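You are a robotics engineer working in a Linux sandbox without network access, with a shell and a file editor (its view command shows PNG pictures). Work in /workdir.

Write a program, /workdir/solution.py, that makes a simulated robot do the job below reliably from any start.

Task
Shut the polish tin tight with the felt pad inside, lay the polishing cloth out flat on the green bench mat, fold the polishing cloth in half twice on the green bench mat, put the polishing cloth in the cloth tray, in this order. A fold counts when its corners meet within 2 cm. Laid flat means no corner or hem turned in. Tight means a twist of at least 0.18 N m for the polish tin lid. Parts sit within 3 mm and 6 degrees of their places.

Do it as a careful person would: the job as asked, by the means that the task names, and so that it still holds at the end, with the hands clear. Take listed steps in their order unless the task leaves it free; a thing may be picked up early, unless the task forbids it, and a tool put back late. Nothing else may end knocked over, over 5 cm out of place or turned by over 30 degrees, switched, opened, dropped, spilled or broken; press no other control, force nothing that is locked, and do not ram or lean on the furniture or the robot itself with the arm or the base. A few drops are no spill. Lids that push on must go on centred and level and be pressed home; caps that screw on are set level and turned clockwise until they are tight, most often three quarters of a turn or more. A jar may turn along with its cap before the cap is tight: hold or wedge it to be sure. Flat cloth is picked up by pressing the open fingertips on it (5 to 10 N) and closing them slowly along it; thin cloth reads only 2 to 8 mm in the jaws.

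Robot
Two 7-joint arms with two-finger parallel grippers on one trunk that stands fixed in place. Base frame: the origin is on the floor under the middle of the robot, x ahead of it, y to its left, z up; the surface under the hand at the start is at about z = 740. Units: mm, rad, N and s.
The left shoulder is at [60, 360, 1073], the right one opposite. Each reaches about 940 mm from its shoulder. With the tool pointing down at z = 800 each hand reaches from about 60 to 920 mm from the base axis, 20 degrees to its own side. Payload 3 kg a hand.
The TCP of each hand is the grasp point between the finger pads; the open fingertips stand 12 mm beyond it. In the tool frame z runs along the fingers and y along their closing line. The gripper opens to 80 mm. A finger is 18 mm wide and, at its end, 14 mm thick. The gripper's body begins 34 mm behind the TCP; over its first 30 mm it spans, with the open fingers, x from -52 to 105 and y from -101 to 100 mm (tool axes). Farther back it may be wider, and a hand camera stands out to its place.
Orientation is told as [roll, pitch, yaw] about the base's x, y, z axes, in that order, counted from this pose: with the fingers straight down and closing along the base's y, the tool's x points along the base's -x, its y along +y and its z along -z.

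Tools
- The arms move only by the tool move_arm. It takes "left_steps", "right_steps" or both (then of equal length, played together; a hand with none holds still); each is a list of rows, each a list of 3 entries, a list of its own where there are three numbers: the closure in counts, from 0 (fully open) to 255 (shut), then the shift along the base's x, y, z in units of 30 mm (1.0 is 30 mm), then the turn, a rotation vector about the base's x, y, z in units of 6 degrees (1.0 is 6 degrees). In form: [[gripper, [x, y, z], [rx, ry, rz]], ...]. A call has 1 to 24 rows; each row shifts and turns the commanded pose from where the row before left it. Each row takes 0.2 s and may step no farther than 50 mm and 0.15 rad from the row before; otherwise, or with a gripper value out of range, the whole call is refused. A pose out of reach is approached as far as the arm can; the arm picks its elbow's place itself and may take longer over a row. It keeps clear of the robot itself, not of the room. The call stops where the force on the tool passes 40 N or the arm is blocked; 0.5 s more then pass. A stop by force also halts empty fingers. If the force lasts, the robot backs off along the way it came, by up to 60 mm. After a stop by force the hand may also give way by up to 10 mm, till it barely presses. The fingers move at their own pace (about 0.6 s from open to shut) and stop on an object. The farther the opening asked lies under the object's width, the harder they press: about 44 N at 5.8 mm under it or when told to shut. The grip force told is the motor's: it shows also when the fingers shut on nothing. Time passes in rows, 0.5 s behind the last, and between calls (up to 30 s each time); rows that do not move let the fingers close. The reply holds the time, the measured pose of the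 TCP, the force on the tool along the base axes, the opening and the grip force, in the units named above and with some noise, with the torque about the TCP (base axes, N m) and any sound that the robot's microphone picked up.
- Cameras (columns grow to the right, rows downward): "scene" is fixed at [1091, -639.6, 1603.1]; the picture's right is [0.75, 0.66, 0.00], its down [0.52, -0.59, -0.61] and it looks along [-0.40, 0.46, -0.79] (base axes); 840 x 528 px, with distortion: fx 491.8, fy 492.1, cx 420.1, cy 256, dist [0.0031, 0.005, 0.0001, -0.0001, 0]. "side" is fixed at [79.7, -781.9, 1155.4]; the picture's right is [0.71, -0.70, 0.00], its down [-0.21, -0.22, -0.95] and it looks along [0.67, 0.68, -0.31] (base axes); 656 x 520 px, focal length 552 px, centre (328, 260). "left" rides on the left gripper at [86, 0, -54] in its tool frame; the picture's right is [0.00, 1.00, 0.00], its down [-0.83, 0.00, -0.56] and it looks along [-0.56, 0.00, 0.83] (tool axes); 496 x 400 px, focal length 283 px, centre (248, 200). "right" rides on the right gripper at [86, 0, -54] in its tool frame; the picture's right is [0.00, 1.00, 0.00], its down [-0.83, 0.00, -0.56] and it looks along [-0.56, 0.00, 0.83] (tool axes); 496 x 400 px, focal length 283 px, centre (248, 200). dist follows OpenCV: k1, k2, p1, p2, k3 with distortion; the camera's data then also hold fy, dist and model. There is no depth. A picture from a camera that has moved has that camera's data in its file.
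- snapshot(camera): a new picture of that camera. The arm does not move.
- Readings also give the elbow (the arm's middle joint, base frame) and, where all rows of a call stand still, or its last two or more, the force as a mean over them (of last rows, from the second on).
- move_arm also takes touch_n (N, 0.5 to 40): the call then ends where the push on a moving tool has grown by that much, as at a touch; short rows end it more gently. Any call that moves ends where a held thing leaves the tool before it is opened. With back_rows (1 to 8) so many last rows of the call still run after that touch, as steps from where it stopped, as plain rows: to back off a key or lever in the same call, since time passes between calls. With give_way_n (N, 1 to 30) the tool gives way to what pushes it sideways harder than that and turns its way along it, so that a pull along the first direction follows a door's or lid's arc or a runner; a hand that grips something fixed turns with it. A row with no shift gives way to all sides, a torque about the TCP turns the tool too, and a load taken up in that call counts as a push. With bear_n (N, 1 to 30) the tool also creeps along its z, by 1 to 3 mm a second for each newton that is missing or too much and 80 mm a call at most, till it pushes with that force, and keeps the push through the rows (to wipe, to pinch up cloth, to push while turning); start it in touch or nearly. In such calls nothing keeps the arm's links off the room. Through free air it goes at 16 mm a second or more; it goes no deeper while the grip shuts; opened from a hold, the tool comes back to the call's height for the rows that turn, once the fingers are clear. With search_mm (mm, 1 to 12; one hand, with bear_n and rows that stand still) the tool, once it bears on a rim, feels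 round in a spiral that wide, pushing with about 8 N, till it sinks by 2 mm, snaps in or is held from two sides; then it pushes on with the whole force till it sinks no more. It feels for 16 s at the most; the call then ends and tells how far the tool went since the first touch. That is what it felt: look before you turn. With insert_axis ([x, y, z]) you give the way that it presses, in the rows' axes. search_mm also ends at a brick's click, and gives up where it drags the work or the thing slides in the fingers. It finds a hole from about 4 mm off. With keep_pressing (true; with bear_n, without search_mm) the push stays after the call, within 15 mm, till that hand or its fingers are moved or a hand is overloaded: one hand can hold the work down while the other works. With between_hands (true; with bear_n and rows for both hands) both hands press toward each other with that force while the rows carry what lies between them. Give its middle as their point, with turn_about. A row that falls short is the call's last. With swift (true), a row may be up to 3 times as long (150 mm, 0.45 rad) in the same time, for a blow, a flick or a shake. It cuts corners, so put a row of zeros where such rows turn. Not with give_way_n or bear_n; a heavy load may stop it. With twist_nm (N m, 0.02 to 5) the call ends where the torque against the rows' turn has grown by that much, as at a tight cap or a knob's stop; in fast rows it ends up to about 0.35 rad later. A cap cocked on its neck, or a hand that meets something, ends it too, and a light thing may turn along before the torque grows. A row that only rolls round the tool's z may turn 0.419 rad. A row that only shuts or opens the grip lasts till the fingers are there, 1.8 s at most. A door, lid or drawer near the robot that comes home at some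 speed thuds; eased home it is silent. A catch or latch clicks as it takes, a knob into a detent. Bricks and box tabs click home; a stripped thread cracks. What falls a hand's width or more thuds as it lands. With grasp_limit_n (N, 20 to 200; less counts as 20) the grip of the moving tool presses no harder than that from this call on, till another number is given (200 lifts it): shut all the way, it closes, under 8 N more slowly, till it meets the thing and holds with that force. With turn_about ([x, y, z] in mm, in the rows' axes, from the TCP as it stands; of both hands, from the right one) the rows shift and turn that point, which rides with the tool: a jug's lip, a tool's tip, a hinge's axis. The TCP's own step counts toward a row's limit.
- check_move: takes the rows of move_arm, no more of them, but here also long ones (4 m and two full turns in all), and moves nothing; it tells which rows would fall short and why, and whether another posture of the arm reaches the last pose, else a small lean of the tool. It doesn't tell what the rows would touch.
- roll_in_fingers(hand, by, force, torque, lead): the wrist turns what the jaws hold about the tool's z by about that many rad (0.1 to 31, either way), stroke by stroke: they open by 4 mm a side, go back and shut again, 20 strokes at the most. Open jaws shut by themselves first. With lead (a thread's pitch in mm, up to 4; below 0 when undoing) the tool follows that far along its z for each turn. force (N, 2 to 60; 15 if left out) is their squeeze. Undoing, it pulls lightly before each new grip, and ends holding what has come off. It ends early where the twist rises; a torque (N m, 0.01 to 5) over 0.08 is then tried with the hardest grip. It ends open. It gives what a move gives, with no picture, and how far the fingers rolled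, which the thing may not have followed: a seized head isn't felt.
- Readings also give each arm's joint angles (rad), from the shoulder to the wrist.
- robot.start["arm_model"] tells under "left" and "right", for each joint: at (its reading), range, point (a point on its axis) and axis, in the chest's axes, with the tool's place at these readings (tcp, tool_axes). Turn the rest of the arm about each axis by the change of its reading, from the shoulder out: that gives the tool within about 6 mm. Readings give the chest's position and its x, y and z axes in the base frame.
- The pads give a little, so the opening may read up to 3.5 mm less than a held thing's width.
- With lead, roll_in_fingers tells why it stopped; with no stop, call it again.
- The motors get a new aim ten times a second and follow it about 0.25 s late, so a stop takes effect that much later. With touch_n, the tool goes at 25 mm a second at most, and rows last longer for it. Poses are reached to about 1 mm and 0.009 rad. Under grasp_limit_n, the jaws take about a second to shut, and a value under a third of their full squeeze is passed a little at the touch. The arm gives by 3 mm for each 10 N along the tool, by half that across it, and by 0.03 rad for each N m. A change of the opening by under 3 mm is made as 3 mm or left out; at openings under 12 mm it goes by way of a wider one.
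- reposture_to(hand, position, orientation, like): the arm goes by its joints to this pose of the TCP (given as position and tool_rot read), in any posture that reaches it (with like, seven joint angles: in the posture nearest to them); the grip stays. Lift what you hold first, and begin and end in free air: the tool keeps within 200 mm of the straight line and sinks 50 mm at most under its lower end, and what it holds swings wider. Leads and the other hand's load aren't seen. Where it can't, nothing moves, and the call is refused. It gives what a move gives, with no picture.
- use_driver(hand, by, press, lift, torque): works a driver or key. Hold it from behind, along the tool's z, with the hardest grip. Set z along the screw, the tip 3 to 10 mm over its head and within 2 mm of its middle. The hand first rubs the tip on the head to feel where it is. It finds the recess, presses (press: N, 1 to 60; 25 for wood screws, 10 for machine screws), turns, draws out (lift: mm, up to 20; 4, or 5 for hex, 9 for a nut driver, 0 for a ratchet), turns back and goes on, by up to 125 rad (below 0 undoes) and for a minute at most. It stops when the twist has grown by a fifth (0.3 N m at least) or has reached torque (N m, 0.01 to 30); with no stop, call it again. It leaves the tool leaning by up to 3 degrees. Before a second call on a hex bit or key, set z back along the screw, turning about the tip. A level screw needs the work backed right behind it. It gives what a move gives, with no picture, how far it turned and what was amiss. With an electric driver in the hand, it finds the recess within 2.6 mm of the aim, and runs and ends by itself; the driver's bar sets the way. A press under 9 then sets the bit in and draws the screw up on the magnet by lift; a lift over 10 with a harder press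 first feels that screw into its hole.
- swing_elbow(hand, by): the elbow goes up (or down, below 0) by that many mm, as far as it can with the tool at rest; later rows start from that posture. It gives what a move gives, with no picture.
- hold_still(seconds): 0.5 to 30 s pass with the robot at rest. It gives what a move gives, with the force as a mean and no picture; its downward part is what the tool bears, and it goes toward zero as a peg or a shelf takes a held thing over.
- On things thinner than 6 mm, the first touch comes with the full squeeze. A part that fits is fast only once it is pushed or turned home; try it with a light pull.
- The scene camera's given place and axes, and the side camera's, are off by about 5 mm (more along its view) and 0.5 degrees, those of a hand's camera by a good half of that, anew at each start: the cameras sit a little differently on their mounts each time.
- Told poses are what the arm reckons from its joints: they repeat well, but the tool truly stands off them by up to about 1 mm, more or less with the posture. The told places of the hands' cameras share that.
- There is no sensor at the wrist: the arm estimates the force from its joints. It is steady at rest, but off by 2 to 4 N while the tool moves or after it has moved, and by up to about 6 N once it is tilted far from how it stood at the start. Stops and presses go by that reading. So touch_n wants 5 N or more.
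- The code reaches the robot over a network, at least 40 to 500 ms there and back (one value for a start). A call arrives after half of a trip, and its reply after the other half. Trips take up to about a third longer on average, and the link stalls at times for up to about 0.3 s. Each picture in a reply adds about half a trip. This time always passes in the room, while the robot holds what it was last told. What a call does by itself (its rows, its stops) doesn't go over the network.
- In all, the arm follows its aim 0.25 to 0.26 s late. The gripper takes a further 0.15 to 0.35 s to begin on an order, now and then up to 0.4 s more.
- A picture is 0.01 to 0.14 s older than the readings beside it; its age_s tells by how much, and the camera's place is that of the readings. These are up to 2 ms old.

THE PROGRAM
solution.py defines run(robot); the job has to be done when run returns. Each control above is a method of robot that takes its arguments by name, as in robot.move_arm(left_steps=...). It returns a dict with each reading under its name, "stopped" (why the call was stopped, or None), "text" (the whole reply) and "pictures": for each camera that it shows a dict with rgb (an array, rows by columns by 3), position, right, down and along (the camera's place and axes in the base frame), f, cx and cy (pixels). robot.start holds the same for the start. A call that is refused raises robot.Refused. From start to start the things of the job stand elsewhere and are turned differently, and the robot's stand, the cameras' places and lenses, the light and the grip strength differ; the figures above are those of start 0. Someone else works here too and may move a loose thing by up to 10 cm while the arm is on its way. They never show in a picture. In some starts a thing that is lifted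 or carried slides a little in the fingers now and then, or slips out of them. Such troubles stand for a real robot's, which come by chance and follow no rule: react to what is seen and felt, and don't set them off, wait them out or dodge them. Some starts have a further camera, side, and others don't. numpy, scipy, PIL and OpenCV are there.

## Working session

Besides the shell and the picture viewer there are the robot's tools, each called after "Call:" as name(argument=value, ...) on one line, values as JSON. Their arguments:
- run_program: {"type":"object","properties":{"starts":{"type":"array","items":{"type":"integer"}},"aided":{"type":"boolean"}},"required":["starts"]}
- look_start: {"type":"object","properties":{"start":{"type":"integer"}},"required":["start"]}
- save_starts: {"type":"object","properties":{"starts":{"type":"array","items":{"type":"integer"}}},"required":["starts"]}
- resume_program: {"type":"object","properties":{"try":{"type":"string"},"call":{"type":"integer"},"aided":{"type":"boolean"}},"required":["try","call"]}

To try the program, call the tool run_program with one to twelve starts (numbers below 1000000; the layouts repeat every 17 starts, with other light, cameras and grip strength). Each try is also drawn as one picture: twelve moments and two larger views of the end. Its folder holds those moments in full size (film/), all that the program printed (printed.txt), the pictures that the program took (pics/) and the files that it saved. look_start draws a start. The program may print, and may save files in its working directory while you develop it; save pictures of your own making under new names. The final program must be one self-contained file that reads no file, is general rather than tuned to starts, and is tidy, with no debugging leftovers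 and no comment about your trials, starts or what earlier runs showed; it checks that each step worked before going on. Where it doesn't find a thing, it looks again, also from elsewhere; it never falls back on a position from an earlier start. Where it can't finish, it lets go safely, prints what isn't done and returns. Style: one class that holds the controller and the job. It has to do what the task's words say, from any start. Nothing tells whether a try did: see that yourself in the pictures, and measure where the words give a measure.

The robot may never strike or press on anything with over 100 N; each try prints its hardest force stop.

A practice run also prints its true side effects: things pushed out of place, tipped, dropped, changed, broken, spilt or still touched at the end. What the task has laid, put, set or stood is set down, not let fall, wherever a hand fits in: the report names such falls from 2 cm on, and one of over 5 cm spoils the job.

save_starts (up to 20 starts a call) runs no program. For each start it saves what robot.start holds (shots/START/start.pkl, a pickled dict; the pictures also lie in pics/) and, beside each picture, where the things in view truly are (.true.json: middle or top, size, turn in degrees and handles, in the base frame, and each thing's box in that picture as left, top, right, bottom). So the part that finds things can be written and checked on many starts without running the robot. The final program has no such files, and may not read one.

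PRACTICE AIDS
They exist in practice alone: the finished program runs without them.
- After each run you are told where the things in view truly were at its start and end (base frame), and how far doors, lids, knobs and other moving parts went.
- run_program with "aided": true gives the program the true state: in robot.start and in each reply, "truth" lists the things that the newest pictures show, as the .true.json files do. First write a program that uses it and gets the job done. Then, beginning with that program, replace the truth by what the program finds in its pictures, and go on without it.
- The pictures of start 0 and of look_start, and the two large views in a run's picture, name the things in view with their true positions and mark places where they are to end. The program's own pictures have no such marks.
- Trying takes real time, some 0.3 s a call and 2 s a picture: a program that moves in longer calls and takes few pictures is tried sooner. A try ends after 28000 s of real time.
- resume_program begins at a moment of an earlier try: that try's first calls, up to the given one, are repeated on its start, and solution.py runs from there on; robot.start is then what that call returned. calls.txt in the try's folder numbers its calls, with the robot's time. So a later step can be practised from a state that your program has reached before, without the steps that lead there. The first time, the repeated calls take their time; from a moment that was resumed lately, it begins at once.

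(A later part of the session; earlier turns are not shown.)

View /workdir/v/m.png

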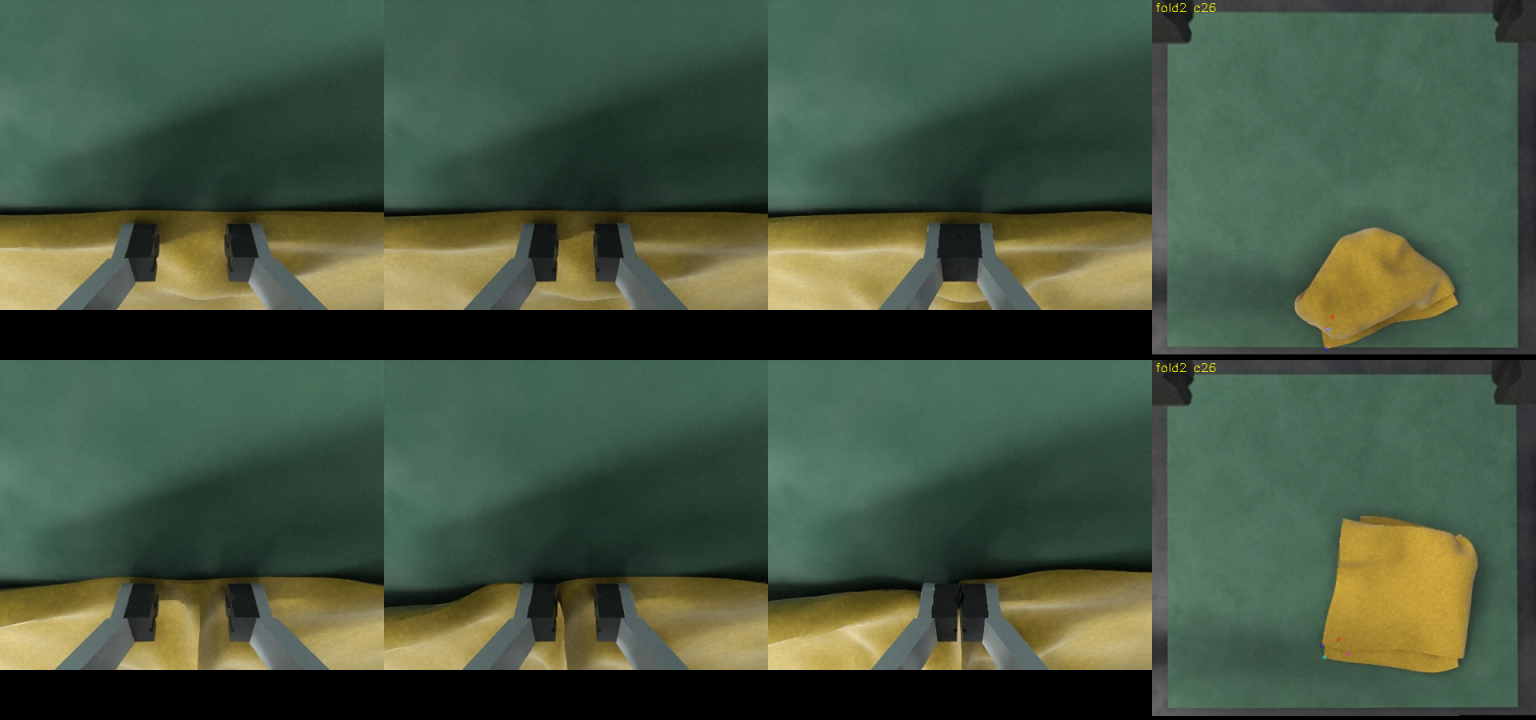

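```bash
cd /workdir; wc -l src/*; cat src/a_head.py src/b_motion.py src/c_camera.py
```

```text
   77 src/a_head.py
   64 src/b_motion.py
   89 src/c_camera.py
  132 src/e_spread.py
   65 src/f_fold.py
   81 src/g_fold2.py
  508 total
"""Shut the polish tin over its pad, then spread, fold twice and put away the polishing cloth.

Lengths are in mm and angles in degrees, in the base frame, unless a name says otherwise.
"""
import itertools

import cv2
import numpy as np
from scipy.ndimage import map_coordinates, minimum_filter1d
from scipy.optimize import least_squares
from scipy.spatial.transform import Rotation

HANDS = ("left", "right")
SHOULDER = {"left": np.array([60.0, 360.0, 1073.0]), "right": np.array([60.0, -360.0, 1073.0])}
TOOL_DOWN = np.diag([-1.0, 1.0, -1.0])
CAMERA_PLACE = np.array([86.0, 0.0, -54.0])
CAMERA_AXES = np.array([[0.0, 1.0, 0.0], [-0.8264, 0.0, -0.563], [-0.563, 0.0, 0.8264]])
OPEN = 80.0
FINGERTIP = 12.0
FINGER_HALF_WIDTH = 9.0
DRAG_REACH = 866.0
STILL = [0.0, 0.0, 0.0]

TABLE_Z = 740.0
MAT_Z = 744.0
CLOTH_Z = 745.5
CLOTH_SIDE = 339.0
DIAGONALS = np.array([[-1.0, 1.0], [-1.0, -1.0], [1.0, -1.0], [1.0, 1.0]])
SHEAR = 2.0
TENSION = 1.0
SKEW = 18.0
LAY_PATH = ((220.0, 935.0), (210.0, 915.0), (160.0, 888.0), (105.0, 848.0), (60.0, 808.0), (30.0, 778.0), (18.0, 768.0))


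class Unfinished(Exception):
    """A step of the job could not be done."""


def heading(angle):
    """The level unit vector at that angle from the base's x."""
    return np.array([np.cos(np.radians(angle)), np.sin(np.radians(angle))])


def bearing(vector):
    return np.degrees(np.arctan2(vector[1], vector[0]))


def unit(vector):
    return vector / max(np.linalg.norm(vector), 1e-9)


def at(xy, z):
    return np.array([xy[0], xy[1], z], float)


def tool_axes(yaw=0.0, lean=0.0, toward=None):
    """Fingers down and turned by yaw, then leant toward a heading (by default away from the camera)."""
    way = heading(yaw if toward is None else toward)
    tilt = Rotation.from_rotvec(np.radians(lean) * np.array([way[1], -way[0], 0.0]))
    return (tilt * Rotation.from_euler("z", yaw, degrees=True)).as_matrix() @ TOOL_DOWN


def closure(opening):
    return float(np.clip(255.0 * (1.0 - opening / OPEN), 0.0, 255.0))


class PolishJob:
    """The controller and the job."""

    def __init__(self, robot):
        self.robot = robot
        self.reading = robot.start
        self.opening = {hand: min(self.width(hand), OPEN) for hand in HANDS}
        self.mount = {hand: np.zeros(6) for hand in HANDS}
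        self.white = {hand: np.ones(3) for hand in HANDS}
        self.mat = None

    # ------------------------------------------------------------------ arms

    def position(self, hand):
        return np.array(self.reading[hand + "_position"], float)

    def axes(self, hand):
        return Rotation.from_euler("xyz", self.reading[hand + "_tool_rot"]).as_matrix() @ TOOL_DOWN

    def width(self, hand):
        return self.reading[hand + "_grip_width"]

    def play(self, rows, **options):
        """Play rows of (opening, shift, rotation vector in rad) for each hand; tell whether all were played."""
        for first in range(0, len(next(iter(rows.values()))), 24):
            steps = {}
            for hand, own in rows.items():
                own = own[first:first + 24]
                self.opening[hand] = own[-1][0]
                steps[hand + "_steps"] = [
                    [closure(opening), (np.array(shift) / 30.0).tolist(), (np.degrees(turn) / 6.0).tolist()]
                    for opening, shift, turn in own]
            self.reading = self.robot.move_arm(**steps, **options)
            if self.reading["stopped"] or "out of reach" in self.reading["text"]:
                return False
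        return True

    def move(self, paths, step=48.0, settle=0, **options):
        """Go straight through each hand's list of (position, axes, opening); None keeps a value."""
        now = {hand: (self.position(hand), self.axes(hand), self.opening[hand]) for hand in paths}
        rows = {hand: [] for hand in paths}
        for goals in zip(*paths.values()):
            legs = {}
            for hand, goal in zip(paths, goals):
                goal = tuple(old if new is None else new for old, new in zip(now[hand], goal))
                turn = Rotation.from_matrix(goal[1] @ now[hand][1].T).as_rotvec()
                legs[hand] = (goal[2], goal[0] - now[hand][0], turn)
                now[hand] = goal
            count = max(int(max(np.linalg.norm(shift) / step, np.linalg.norm(turn) / 0.14)) + 1
                        for _, shift, turn in legs.values())
            for hand, (opening, shift, turn) in legs.items():
                rows[hand] += [(opening, shift / count, turn / count)] * count
        for hand in rows:
            rows[hand] += [(now[hand][2], STILL, STILL)] * settle
        return self.play(rows, **options)

    def rise(self, hands, height, **options):
        return self.move({hand: [(self.position(hand) + [0, 0, height], None, None)] for hand in hands}, **options)

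    @staticmethod
    def within_reach(hand, position, axes):
        """Whether the wrist, 207 mm behind the TCP and 88 mm off its axis, lies within the arm's length."""
        wrist = position - 207.0 * axes[:, 2] - SHOULDER[hand]
        along = wrist @ axes[:, 2]
        return np.hypot(along, np.linalg.norm(wrist - along * axes[:, 2]) - 88.0) <= 702.0

    def lean_to_reach(self, hand, position, yaw=None, most=45):
        """The least lean away from the shoulder that reaches a place, and the tool's axes with it."""
        outward = bearing(position - SHOULDER[hand])
        for lean in range(most + 1):
            axes = tool_axes(outward if yaw is None else yaw, lean, outward)
            if self.within_reach(hand, position, axes):
                break
        return lean, axes

    # --------------------------------------------------------------- cameras

    def calibrate(self, hand, picture):
        """Find a hand camera's mount error and colour cast from the fingers' dark pads and grey metal."""
        share = np.linspace(0.15, 0.85, 12)[:, None]
        half = self.width(hand) / 2
        edges = []
        for side in (-1, 1):
            outer, inner = side * (half + 8.6), side * (half + 7.3)
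            for start, end in (([9, outer, 11.5], [9, outer, -7]), ([9, inner, -7], [-9, inner, -7])):
                edges.append(np.array(start) * (1 - share) + np.array(end) * share)
        points = np.vstack(edges) - CAMERA_PLACE
        sides = np.sign(points[:, 1])
        centre = np.array([picture["cx"], picture["cy"]]) - 0.5

        def pixels(shift, turn=STILL):
            seen = (points - shift) @ Rotation.from_rotvec(turn).as_matrix() @ CAMERA_AXES.T
            return centre + picture["f"] * seen[..., :2] / seen[..., 2:]

        def slope(image, spots):
            return map_coordinates(cv2.Sobel(image, cv2.CV_32F, 1, 0), [spots[..., 1], spots[..., 0]], order=1)

        grey = cv2.GaussianBlur(picture["rgb"].astype(np.float32).mean(2), (0, 0), 0.8)
        shifts = np.array(list(itertools.product(np.arange(-12.0, 12.1, 0.8), repeat=3)))
        contrast = slope(cv2.GaussianBlur(np.log(grey + 10), (0, 0), 1.5), pixels(shifts[:, None])) * sides
        shift = shifts[np.sqrt(contrast.clip(0)).mean(1).argmax()]
        found = pixels(shift)
        across = np.arange(-4.0, 4.1, 0.25)
        profile = slope(grey, found[:, None] + np.outer(across, [1, 0])) * sides[:, None]
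        weight = (profile - 0.5 * profile.max(1, keepdims=True)).clip(1e-9)
        found[:, 0] += weight @ across / weight.sum(1)

        def misfit(error):
            model = pixels(error[:3], error[3:]).reshape(4, -1, 2)
            normals = np.array([unit(edge[-1] - edge[0])[::-1] * [1, -1] for edge in model])
            distances = ((found.reshape(model.shape) - model) * normals[:, None]).sum(2)
            return np.r_[distances.ravel(), error[:3] / 3.0, error[3:] / 0.005]

        fit = least_squares(misfit, np.r_[shift, STILL], loss="soft_l1", x_scale=[1, 1, 1, 0.01, 0.01, 0.01])
        if np.median(np.abs(fit.fun[:-6])) > 0.5:
            return False
        columns, rows = np.round(found + np.outer(sides, [6, 0])).astype(int).T
        metal = picture["rgb"][rows, columns].mean(0)
        self.mount[hand], self.white[hand] = fit.x, metal / metal.mean()
        return True

    def look(self, hand):
        """A new picture of a hand's camera, with the camera's place and axes corrected."""
        picture = self.robot.snapshot(camera=hand)["pictures"][hand]
        tool = np.array([picture["right"], picture["down"], picture["along"]]).T @ CAMERA_AXES
        error = self.mount[hand]
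        return {"rgb": (picture["rgb"] / self.white[hand]).astype(np.float32),
                "place": np.array(picture["position"]) + tool @ error[:3],
                "axes": CAMERA_AXES @ Rotation.from_rotvec(error[3:]).as_matrix().T @ tool.T,
                "centre": np.array([picture["cx"], picture["cy"]]) - 0.5,
                "focal": picture["f"]}

    @staticmethod
    def colours(view, spots, z):
        """The colours seen at a 2-d array of level spots at a height; NaN where the picture doesn't reach."""
        seen = (np.dstack([spots, np.full(spots.shape[:2], z)]) - view["place"]) @ view["axes"].T
        pixels = (view["centre"] + view["focal"] * seen[..., :2] / seen[..., 2:].clip(1.0)).astype(np.float32)
        return cv2.remap(view["rgb"], pixels[..., 0], pixels[..., 1], cv2.INTER_LINEAR,
                         borderValue=(np.nan,) * 3)

    def plan_view(self, view, low, high, z):
        """The picture as seen from above at 1 mm a pixel: columns are x and rows are y, from the low corner on."""
        spots = np.dstack(np.meshgrid(np.arange(low[0], high[0]), np.arange(low[1], high[1])))
        return self.colours(view, spots, z)

    @staticmethod
    def painted(rgb, colour):
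        red, green, blue = np.moveaxis(np.nan_to_num(rgb), -1, 0)
        if colour == "yellow":
            return (red > 1.02 * green) & (blue < 0.85 * green)
        if colour == "green":
            return (green > 1.15 * red + 2) & (green > 1.05 * blue)
        return (blue > 1.6 * red + 8) & (blue > 1.15 * green)

    @staticmethod
    def outline(mask, low):
        """The outline of the largest patch of a plan view's mask, or None."""
        mask = cv2.medianBlur(mask.astype(np.uint8), 3)
        contours = cv2.findContours(mask, cv2.RETR_EXTERNAL, cv2.CHAIN_APPROX_NONE)[0]
        largest = max(contours, key=cv2.contourArea, default=None)
        if largest is None or cv2.contourArea(largest) < 2500:
            return None
        return (largest[:, 0] + low).astype(np.float32)
```

```bash
cd /workdir; cat src/e_spread.py src/f_fold.py
```

```text
    # ------------------------------------------------------- laying the cloth flat

    def parked(self, hand):
        return at((640.0, 0.85 * SHOULDER[hand][1]), 940.0), tool_axes(), None

    def view_from_above(self, spot):
        """Look down on a spot of the bench with the right hand's camera, the left hand out of the way."""
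        self.move({"left": [self.parked("left")],
                   "right": [(at(spot - [75, 0], 1040.0), tool_axes(0, -10), OPEN)]})
        return self.look("right")

    def patch(self, views, colour, z):
        """The outline of what has that colour in all the views."""
        low, high = np.array([480.0, -620.0]), np.array([1060.0, 330.0])
        masks = [self.painted(self.plan_view(view, low, high, z), colour) for view in views]
        return self.outline(np.all(masks, axis=0), low)

    @staticmethod
    def stroke(hand, outline, spot, shift, depth):
        """A drag by a shift, begun as near to a spot as the depth inside the outline and the hand's reach allow."""
        low = outline.min(0) - 2
        mask = np.zeros((np.ptp(outline, axis=0) + 5).astype(int)[::-1], np.uint8)
        cv2.fillPoly(mask, [np.round(outline - low).astype(np.int32)], 1)
        depths = cv2.distanceTransform(mask, cv2.DIST_L2, cv2.DIST_MASK_PRECISE)
        starts = np.argwhere(depths >= min(depth, depths.max()))[:, ::-1] + low
        stretch = np.linalg.norm([starts - SHOULDER[hand][:2], starts + shift - SHOULDER[hand][:2]], axis=2).max(0)
        start = starts[(np.linalg.norm(starts - spot, axis=1) + 10.0 * (stretch - DRAG_REACH).clip(0)).argmin()]
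        return start, start + shift

    def drag(self, strokes, force=7.0):
        """Press shut fingertips on the cloth and slide it; strokes maps a hand to (from, to)."""
        paths = {hand: [self.parked(hand)] * 3 for hand in HANDS}
        for hand, (start, end) in strokes.items():
            far = max(start, end, key=lambda spot: np.linalg.norm(spot - SHOULDER[hand][:2]))
            lean, axes = self.lean_to_reach(hand, at(far, 765.0), most=26)
            sine, cosine = np.sin(np.radians(lean)), np.cos(np.radians(lean))
            edge = FINGERTIP * sine - FINGER_HALF_WIDTH * cosine * (lean > 3)
            spot = start - edge * unit(far - SHOULDER[hand][:2])
            height = CLOTH_Z + 8.0 + FINGERTIP * cosine + FINGER_HALF_WIDTH * sine
            slant = unit(end - start) * 30.0 * (np.linalg.norm(end - start) > 60.0)
            paths[hand] = [(at(spot + slant, 820.0), axes, 0.0), (at(spot + slant, height + 25.0), axes, 0.0),
                           (at(spot, height), axes, 0.0)]
        if not self.move(paths):
            self.rise(strokes, 40.0)
            return
        count = min(int(max(np.linalg.norm(end - start) for start, end in strokes.values()) / 8.0) + 1, 18)
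        self.play({hand: [(0.0, STILL, STILL)] * 6 + [(0.0, at((end - start) / count, 0), STILL)] * count
                   for hand, (start, end) in strokes.items()}, bear_n=force, insert_axis=[0, 0, -1])
        self.rise(strokes, 40.0)

    @staticmethod
    def corner(outline, place):
        """The sharp tip of an outline that is nearest to a place and on that side of the cloth, or None."""
        winding, angles = np.sign(cv2.contourArea(outline, True)), []
        for span in (16, 9):
            back, ahead = np.roll(outline, span, axis=0) - outline, np.roll(outline, -span, axis=0) - outline
            angles.append(np.degrees(np.arctan2(winding * (ahead[:, 0] * back[:, 1] - ahead[:, 1] * back[:, 0]),
                                                (ahead * back).sum(1))) % 360.0)
        angles = np.mean(angles, axis=0)
        spokes = outline - outline.mean(0)
        facing = spokes @ unit(place - outline.mean(0)) > 0.75 * np.linalg.norm(spokes, axis=1)
        tips = np.flatnonzero(facing & (angles < 128.0) & (angles <= minimum_filter1d(angles, 19, mode="wrap")))
        if not len(tips):
            return None
        best = tips[np.linalg.norm(outline[tips] - place, axis=1).argmin()]
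        return (outline[best] - unit(back[best] + ahead[best])).astype(float)

    @staticmethod
    def hem_dent(outline, first, second, outward):
        """The point where the hem between two corner places stays farthest short of them, and by how much."""
        share = (outline - first) @ (second - first) / np.sum((second - first) ** 2)
        short = (first - outline) @ outward
        hem = np.flatnonzero((np.abs(share - 0.5) < 0.38) & (short < CLOTH_SIDE / 3))
        if not len(hem):
            return (first + second) / 2, 0.0
        hem = hem[short[hem] > short[hem].max() - 1.5]
        deepest = hem[np.abs(share[hem] - np.median(share[hem])).argmin()]
        return outline[deepest].astype(float), short[deepest]

    def spreading_strokes(self, outline, places, slack):
        """The drags that bring the cloth nearer to lying flat with its corners at the places; none if it does."""
        cover = cv2.contourArea(outline) / CLOTH_SIDE ** 2
        if cover < 0.45:
            strokes = {}
            for hand, side, edge in (("left", 1, self.mat[1]), ("right", -1, self.mat[0])):
                tip = outline[(side * outline[:, 1]).argmax()]
                strokes[hand] = self.stroke(hand, outline, tip, np.array([0.0, edge[1] - side * 11.0 - tip[1]]), 10.0)
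            return strokes
        faults, tucked = [], []
        for place, diagonal in zip(places, DIAGONALS):
            outermost = outline[(outline @ diagonal).argmax()]
            corner = self.corner(outline, place)
            if cover > 0.78 and (corner is None or np.linalg.norm(outermost - corner) > 70.0):
                tucked.append((place, unit(diagonal), (place - outermost) @ unit(diagonal)))
                continue
            corner = outermost if corner is None else corner
            faults.append((np.linalg.norm(place - corner), corner, place - corner))
        if tucked and all(size < 25.0 for size, _, _ in faults):
            place, outward, flap = tucked[0]
            start = place - outward * (2.0 * flap + 35.0)
            return {"left" if outward[1] > 0 else "right": (start, start - outward * (2.0 * flap + 25.0))}
        if max(size for size, _, _ in faults) < 25.0:
            for index in (0, 1, 3):
                outward = (DIAGONALS[index] + DIAGONALS[(index + 1) % 4]) / 2
                spot, short = self.hem_dent(outline, places[index], places[(index + 1) % 4], outward)
                faults.append((short, spot, outward * short))
        strokes = {}
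        for size, spot, miss in sorted(faults, key=lambda fault: -fault[0]):
            hand = "left" if spot[1] + miss[1] > places[:, 1].mean() else "right"
            clear = hand not in strokes and all(np.linalg.norm(spot - start) > 300.0 for start, _ in strokes.values())
            if clear and size > (4.5 if strokes else slack):
                strokes[hand] = self.stroke(hand, outline, spot, miss, 6.0 if size > 60.0 else 14.0)
        return strokes

    def lay_flat(self):
        middle = self.mat.mean(0)
        half = CLOTH_SIDE / 2
        centre = np.array([self.mat[0, 0] + half + 18.0,
                           np.clip(0.0, self.mat[0, 1] + half + 35.0, self.mat[1, 1] - half - 35.0)])
        places = centre + DIAGONALS * half - np.outer(DIAGONALS[:, 0], [0.0, SHEAR])
        for attempt in range(30):
            views = [self.view_from_above(middle)]
            outline = self.patch(views, "yellow", CLOTH_Z)
            if 0.45 < cv2.contourArea(outline) / CLOTH_SIDE ** 2 < 0.75:
                self.move({"right": [(at(middle - [0, 150], 980.0), tool_axes(60), OPEN)]}, settle=1)
                views.append(self.look("right"))
                outline = self.patch(views, "yellow", CLOTH_Z)
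            strokes = self.spreading_strokes(outline, places, np.interp(attempt, [13, 25], [7.0, 14.0]))
            if not strokes:
                return np.array([self.corner(outline, place) for place in places])
            self.drag(strokes)
        raise Unfinished("the cloth does not lie flat")
    # --------------------------------------------------------------- folding

    def pair(self, middle, z, angle, half, lean=0.0, trail=0.0):
        """Poses of both hands at the ends of a line, fingers closing across it and cameras outside.

        The left wrist leans outward and the right one aside, which keeps the arms apart on a short line.
        """
        left, right = at(middle + half * heading(angle), z), at(middle - half * heading(angle), z)
        axes = tool_axes(angle - 180.0, lean) if lean else self.lean_to_reach("left", left, angle - 180.0)[1]
        return {"left": (left, axes, None),
                "right": (right, tool_axes(angle, trail, angle - 90.0), None)}

    def carry(self, pairs, **options):
        return self.move({hand: [poses[hand] for poses in pairs] for hand in HANDS}, **options)

    def ends_seen(self, hand, ends):
        """The cloth's outline in a hand's camera, and its tips nearest to where two corners are expected."""
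        outline = self.patch([self.look(hand)], "yellow", CLOTH_Z)
        tips = [self.corner(outline, end) for end in ends]
        return outline, np.array([end if tip is None or np.linalg.norm(tip - end) > 15.0 else tip
                                  for end, tip in zip(ends, tips)])

    @staticmethod
    def edge_on(outline, spot, way):
        """Where a line through a spot crosses the outline, nearest to that spot."""
        aside = np.abs((outline - spot) @ [-way[1], way[0]])
        along = (outline - spot) @ way
        return spot + way * np.median(along[(aside < 30.0) & (np.abs(along) < 40.0)])

    def pinch(self, grips, opening):
        """Press the open fingertips on the cloth and close them along it; grips maps a hand to (spot, axes)."""
        self.move({hand: [(at(spot, 790.0), axes, opening)] for hand, (spot, axes) in grips.items()})
        self.move({hand: [(at(spot, 765.0), axes, opening)] for hand, (spot, axes) in grips.items()})
        rows = [(opening, STILL, STILL)] * 6 + [(0.0, STILL, STILL)]
        self.play({hand: rows for hand in grips}, bear_n=8.0, insert_axis=[0, 0, -1], grasp_limit_n=200)
        self.play({hand: [(0.0, [0, 0, 1.5], STILL)] * 2 + [(0.0, STILL, STILL)] * 4 for hand in grips})
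        return all(1.2 < self.width(hand) < 12.0 for hand in grips)

    def lay_over(self, crease, angle, way, half, *leans):
        """Draw the hanging cloth over the mat, so that its layers trail out taut, and let go at the crease."""
        poses = [self.pair(crease - way * back, z, angle, half, *leans) for back, z in LAY_PATH]
        if not (self.carry(poses[:1], step=25.0, settle=3) and self.carry(poses[1:], step=18.0)):
            return False
        self.move({hand: [(None, None, 22.0)] for hand in HANDS}, settle=1)
        self.rise(HANDS, 60.0)
        return True

    def fold_across(self, corners):
        hems = {"left": corners[[0, 3]], "right": corners[[1, 2]]}
        middle, line = corners.mean(0), hems["left"].mean(0) - hems["right"].mean(0)
        hover = self.pair(middle, 905.0, bearing(line), CLOTH_SIDE / 2 - 10.0)
        self.move({hand: [(*hover[hand][:2], OPEN)] for hand in HANDS}, settle=2)
        spots = {}
        for hand, inward in (("left", -unit(line)), ("right", unit(line))):
            outline, ends = self.ends_seen(hand, hems[hand])
            spots[hand] = self.edge_on(outline, ends.mean(0), inward) + 16.0 * inward
        middle, line = (spots["left"] + spots["right"]) / 2, spots["left"] - spots["right"]
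        angle, half = bearing(line), np.linalg.norm(line) / 2
        self.pinch({"left": (spots["left"], tool_axes(angle - 180.0)), "right": (spots["right"], tool_axes(angle))}, 54.0)
        self.carry([self.pair(middle, z, angle, half + TENSION) for z in (850.0, 945.0)], step=25.0)
        way = heading(-SKEW)
        crease = np.array([self.mat[0, 0] + 175.0, self.mat[:, 1].mean()]) + way * CLOTH_SIDE / 4
        self.lay_over(crease, 90.0 - SKEW, way, half + TENSION)
        return crease
```

```bash
cd /workdir; cat src/g_fold2.py; cat dev/h.py; cat dev/m2.sh dev/var.sh dev/all.sh dev/last.sh dev/lastn.sh; cat dev/e55.py dev/e57.py
```

```text
    def peer_at(self, targets):
        """Close, slanting pictures of the cloth; targets maps a hand to (spot, heading to look along)."""
        paths = {hand: [self.parked(hand)] for hand in HANDS}
        for hand, (spot, way) in targets.items():
            axes = tool_axes(bearing(way), 12.0)
            camera = at(spot, CLOTH_Z) - 150.0 * axes @ CAMERA_AXES[2]
            paths[hand] = [(camera - axes @ CAMERA_PLACE, axes, OPEN)]
        self.move(paths, settle=2)
        return {hand: self.look(hand) for hand in targets}

    def layer_edges(self, view, spot, inward, length):
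        """How far inward of a spot the cloth begins, and how much farther an upper layer's dark edge lies (or 0)."""
        depths, sides = np.arange(-25.0, 50.0, 0.25), np.arange(-length / 2, length / 2 + 0.1, 1.0)
        spots = spot + depths[None, :, None] * inward + sides[:, None, None] * np.array([-inward[1], inward[0]])
        rgb = np.nan_to_num(self.colours(view, spots, CLOTH_Z))
        begins = (np.cumsum(self.painted(rgb, "yellow"), axis=1) > 4).argmax(1) - 4
        shade = np.log(cv2.GaussianBlur(rgb[..., 0], (0, 0), sigmaX=1.2, sigmaY=1.0) + 5.0)
        valley = np.minimum(np.roll(shade, 6, axis=1), np.roll(shade, -6, axis=1)) - shade
        gaps, slopes = np.meshgrid(np.arange(2.0, 25.0, 0.25), np.arange(-0.16, 0.161, 0.01))
        hem = np.polyval(np.polyfit(sides, depths[begins], 1), sides)
        lines = hem + gaps[..., None] + slopes[..., None] * sides
        darkness = map_coordinates(valley, np.broadcast_arrays(np.arange(len(sides)), (lines - depths[0]) * 4), order=1)
        darkness = darkness.clip(-0.1, 0.1).mean(2)
        self.dark = darkness.max()
        return hem.mean(), gaps.flat[darkness.argmax()] * (darkness.max() > 0.02)

    def folded_corners(self, way):
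        """The outline of the folded cloth and its corners: near left, near right, far right, far left."""
        outline = self.patch([self.view_from_above(self.mat.mean(0))], "yellow", CLOTH_Z)
        diagonals = DIAGONALS @ [way, [-way[1], way[0]]]
        return outline, outline[(outline @ diagonals.T).argmax(0)].astype(float)

    def match_corners(self):
        """Slide the upper layer of the once folded cloth till its corners lie on the lower ones."""
        for attempt in range(5):
            outline, tips = self.folded_corners(heading(-SKEW))
            side = unit(tips[3] - tips[2])
            way = np.array([side[1], -side[0]])
            ends = {"left": (tips[0], tips[3], -side), "right": (tips[1], tips[2], side)}
            views = self.peer_at({hand: (tip, way + inward) for hand, (tip, _, inward) in ends.items()})
            aside, short = np.zeros(2), {}
            for hand, (tip, end, inward) in ends.items():
                aside += inward * self.layer_edges(views[hand], tip + 28.0 * way, inward, 26.0)[1]
                short[hand] = self.layer_edges(views[hand], tip + 28.0 * inward, way, 26.0)[1] or min(
                    CLOTH_SIDE - 2.0 * (end - tip) @ way, 0.0)
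            print("  match", "aside", aside @ side, "short", short)
            if np.linalg.norm(aside) < 4.0 + attempt and all(-14.0 < gap < 7.0 + attempt for gap in short.values()):
                return outline, tips
            strokes = {}
            for hand, (tip, end, inward) in ends.items():
                shift = -aside - way * (short[hand] + 3.0) * (not -14.0 < short[hand] < 4.0)
                start = (end - 70.0 * way if shift @ way > 0 else tip + (max(short[hand], 0.0) + 22.0) * way)
                start = start + inward * (22.0 + max(aside @ inward, 0.0))
                strokes[hand] = (start, start + shift)
            self.drag(strokes)
        raise Unfinished("the corners of the first fold do not meet")

    def fold_along(self, outline, tips):
        hem, back = tips[:2].mean(0), tips[2:].mean(0)
        way = unit(back - hem)
        side = np.array([-way[1], way[0]])
        back = self.edge_on(outline, back, way) - INSET * way
        for _ in range(3):
            view = self.peer_at({"left": (hem, way)})["left"]
            edges = np.array([self.layer_edges(view, hem + aside * side, way, 30.0) for aside in (-26.0, 26.0)])
            lower, upper = edges[:, 0].max(), edges.sum(1).min()
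            print("  edges", edges.ravel())
            if upper - lower > 10.5:
                break
            start = hem + way * (upper + 16.0)
            self.drag({"left": (start, start + way * (15.0 - upper + lower))})
        hem = hem + way * (max(lower + 3.5, upper - 8.5) + 3.8)
        middle, half, angle = (hem + back) / 2, np.linalg.norm(back - hem) / 2, bearing(way) + 180.0
        hover = self.pair(middle, 830.0, angle, half, 22.0)
        self.move({hand: [hover[hand]] for hand in HANDS})
        self.pinch({"left": (hem, hover["left"][1]), "right": (back, tool_axes(angle))}, 48.0)
        self.carry([self.pair(middle, z, angle, half + TENSION, 22.0, trail) for z, trail in ((810.0, 0.0), (945.0, 15.0))], step=20.0)
        spine = self.mat[0] + [130.0, 60.0]
        self.lay_over(spine, 172.0, heading(262.0), half + TENSION, 22.0, 18.0)
        return spine


import pickle, time
np.set_printoptions(precision=1, suppress=True, linewidth=200)
class Spy:
    def __init__(s, robot):
        s._r = robot; s.start = robot.start; s.Refused = robot.Refused; s.n = 0; s.truth = {}; s.take(robot.start); s.t = 0; s.loud = False
    def take(s, rep):
        T = rep.get('truth')
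        if T:
            T = T['things'] if isinstance(T, dict) else T
            for x in T: s.truth[x['name']] = x
    def __getattr__(s, name):
        f = getattr(s._r, name)
        def call(**kw):
            rep = f(**kw); s.n += 1; s.take(rep); s.t = rep.get('time', s.t)
            extra = [l for l in rep['text'].split('\n') if not l.startswith(('left_','right_','time','chest','left joints','right joints','stopped in'))]
            if name == 'move_arm' and (rep['stopped'] or 'out of reach' in rep['text'] or s.loud):
                print(f"  [{s.n}] stop={str(rep['stopped'])[:60]}", *[(h[0], rep[h+'_position'], rep[h+'_force'], rep[h+'_grip_width']) for h in HANDS if h+'_steps' in kw], ' | '.join(extra)[:200].replace('out of reach, approached as far as the arm can','OOR'))
            return rep
        return call
def cloth(j, tag=''):
    c = j.robot.truth.get('polishing cloth')
    if not c: return
    P = np.array(c['own_corners'])
    print(f"  [{j.robot.n} t={j.robot.t}] {tag} TRUE", ' '.join(f"({p[0]:.0f},{p[1]:.0f},{p[2]-744:.0f})" for p in P), 'open', c['lies_open'], 'top', c['top_z'])
    return P
def keep(name, obj): pickle.dump(obj, open(name + '.pkl', 'wb'))
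def begin(robot, cls=None):
    j = (cls or PolishJob)(Spy(robot))
    if robot.start.get('time', 0) < 0.5 and 'pictures' in robot.start and all(h in robot.start['pictures'] for h in HANDS):
        for h in HANDS: j.calibrate(h, robot.start['pictures'][h])
    else:
        for h in HANDS:
            if j.reading[h + '_finger_force'] > 5: j.opening[h] = 0.0
        for h, (m, w) in CAL.items(): j.mount[h], j.white[h] = np.array(m), np.array(w)
    return j
_log = open('log.txt', 'w'); say = print
def print(*a, **k): say(*a, file=_log, flush=True)
def top(j, v, z=CLOTH_Z, low=(540,-290), high=(990,190)):
    im = np.nan_to_num(j.plan_view(v, np.array(low,float), np.array(high,float), z)).clip(0,255).astype(np.uint8)[...,::-1].copy()
    return im, np.array(low)
def px(p, low): return tuple(np.round(np.array(p[:2])-low).astype(int).tolist())
def dump(j, im, name):
    im = im.transpose(1,0,2)[::-1,::-1].copy(); cv2.putText(im, f'{name} c{j.robot.n}', (4,14), 0, 0.5, (0,255,255), 1)
    cv2.imwrite(f'd{j.robot.n:03d}_{name}.png', im)
class Dev(PolishJob):
    def look(s, h):
        s.v = super().look(h); return s.v
    def view_from_above(s, spot):
        s.va = super().view_from_above(spot); return s.va
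    def spreading_strokes(s, o, places, slack):
        st = super().spreading_strokes(o, places, slack); P = cloth(s, 'spread'); c = np.array([q if (q := s.corner(o, p)) is not None else [0,0] for p in places])
        print('     cover %.3f' % (cv2.contourArea(o)/CLOTH_SIDE**2), 'seen-true', (c-P[:,:2]).ravel() if P is not None else c.ravel(), {h[0]: np.r_[a,b-a] for h,(a,b) in st.items()})
        im, low = top(s, s.va)
        for p in c: cv2.circle(im, px(p,low), 3, (255,0,0), 1)
        for p in places: cv2.circle(im, px(p,low), 2, (255,255,255), -1)
        for a,b in st.values(): cv2.arrowedLine(im, px(a,low), px(b,low), (0,0,255), 2)
        dump(s, im, 'spread'); return st
    def pinch(s, grips, opening):
        ok = super().pinch(grips, opening); print('  pinch', ok, [(h, s.width(h)) for h in grips]); return ok
    def lay_over(s, crease, angle, *a):
        P = np.array(s.robot.snapshot(camera='left') and s.robot.truth['polishing cloth']['own_corners']) if s.robot.truth else np.zeros((4,3))
        L = s.position('left'); d = unit((s.position('right') - L)[:2]); n = np.array([-d[1], d[0]])
        print(f'  [{s.robot.n}] HANG', ' '.join(f"{k}({(p[:2]-L[:2])@d:.0f},{(p[:2]-L[:2])@n:.0f},z{p[2]-744:.0f})" for k,p in zip('ABCD',P)))
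        assert super().lay_over(crease, angle, *a)
    def folded_corners(s, way):
        o, t = super().folded_corners(way); P = cloth(s, 'folded'); print('     tips', t.ravel())
        if P is not None and np.linalg.norm(P[0]-P[1]) > 150: gaps(P, way)
        im, low = top(s, s.va); dump(s, im, 'folded'); return o, t
    def ends_seen(s, hand, ends):
        o, e = super().ends_seen(hand, ends); print('  ends', hand, ends.ravel(), e.ravel()); return o, e
def gaps(P, d):
    n = np.array([-d[1], d[0]]); f = lambda a, b: np.array([(P[a,:2]-P[b,:2])@d, (P[a,:2]-P[b,:2])@n])
    print('     top-bottom (inward, leftward): left', f(0,3), 'right', f(1,2), 'max all %.0f' % max(np.linalg.norm(a-b) for a in P for b in P))
def survey(j, name, d=None):
    v = j.view_from_above(np.array([765,-50.])); P = cloth(j, name); im, low = top(j, v)
    if P is not None:
        for p, c in zip(P, ((255,0,0),(0,0,255),(255,0,255),(255,255,0))): cv2.circle(im, px(p,low), 2, c, 1)
        if d is not None: gaps(P, d)
    dump(j, im, name); return v
def shot(j, cam, name):
    p = j.robot.snapshot(camera=cam)['pictures'][cam]; im = p['rgb'][...,::-1]
    if cam == 'side': im = im[200:470,130:490]
    if cam == 'scene': im = im[110:420,300:660]
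    cv2.imwrite(f'd{j.robot.n:03d}_{name}.png', cv2.resize(im, None, fx=480/im.shape[1], fy=480/im.shape[1], interpolation=cv2.INTER_AREA))
def gaps2(P):
    d = heading(-8); n = heading(82); c = P[:,:2].mean(0)
    print('     FOLD2 (along spine, outward):', ' '.join(f"{k}({(p[:2]-c)@d:.0f},{(p[:2]-c)@n:.0f},z{p[2]-744:.0f})" for k,p in zip('ABCD',P)), 'max %.1f' % max(np.linalg.norm(a-b) for a in P for b in P))
#!/bin/bash
# m2.sh exp.py [start whose calibration a resumed run uses]
cd /workdir/dev
cat /workdir/src/[a-y]_*.py h.py > /workdir/solution.py
python - "$2" >> /workdir/solution.py <<'P'
import sys,glob
from off import *
s=sys.argv[1] or '0'
f=glob.glob(f'/workdir/shots/{s}/start.pkl')
if f:
    j=job(f'/workdir/shots/{s}'); print('CAL =',{h:(j.mount[h].tolist(),j.white[h].tolist()) for h in HANDS})
P
cat $1 >> /workdir/solution.py
#!/bin/bash
# var.sh exp start 'A=1;B=2'
cd /workdir/dev; ./m2.sh $1 $2; echo "$3" >> /workdir/solution.py; echo "print('VAR $3')" >> /workdir/solution.py
#!/bin/bash
# all.sh [run number]: logs of a run from the last spreading look on
n=${1:-$(ls /workdir/runs | tail -1 | cut -c1-3)}
for r in /workdir/runs/${n}_*; do echo "== $(basename $r) spreads $(grep -c 'spread TRUE' $r/log.txt)"; l=$(grep -n 'spread TRUE' $r/log.txt | tail -1 | cut -d: -f1); tail -n +${l:-1} $r/log.txt | grep -v "${X:-cover\|ends \|]  TRUE}" | sed 's/array//g' | cut -c1-${W:-170}; grep -A12 Traceback $r/printed.txt; done
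#!/bin/bash
# last.sh [cols scale]: log and montage of the newest run
r=$(ls /workdir/runs | tail -1); cat /workdir/runs/$r/log.txt | cut -c1-${W:-220}; grep -A12 Traceback /workdir/runs/$r/printed.txt
cd /workdir/dev; [ -n "$1" ] && python dm.py $1 $2 "$r/d*.png"; true
#!/bin/bash
# lastn.sh N cols scale : logs and montage of the N newest runs
R=$(ls /workdir/runs | tail -$1); G=""
for r in $R; do echo "== $r"; grep -v "${X:-]  TRUE\|fold2 TRUE}" /workdir/runs/$r/log.txt | sed 's/array//g; s/np.float64//g' | cut -c1-${W:-170}; grep -A14 Traceback /workdir/runs/$r/printed.txt | tail -4; G="$G $r/d*${P:-}.png"; done
cd /workdir/dev; set -f; [ -n "$2" ] && python dm.py $2 $3 $G; true
def run(robot):
    j = begin(robot, Dev)
    o=j.patch([j.view_from_above(np.array([765,-50.]))],'green',MAT_Z); j.mat=np.array([o.min(0),o.max(0)],float)
    c=j.lay_flat(); F=j.fold_across(c); survey(j,'fold1',heading(-SKEW))
    j.fold_along(F); survey(j,'fold2'); gaps2(cloth(j))
def run(robot):
    j = begin(robot, Dev); j.mat=np.array([[552,-267],[979,168.]])
    j.fold_along(*j.match_corners()); survey(j,'fold2'); gaps2(cloth(j))
```

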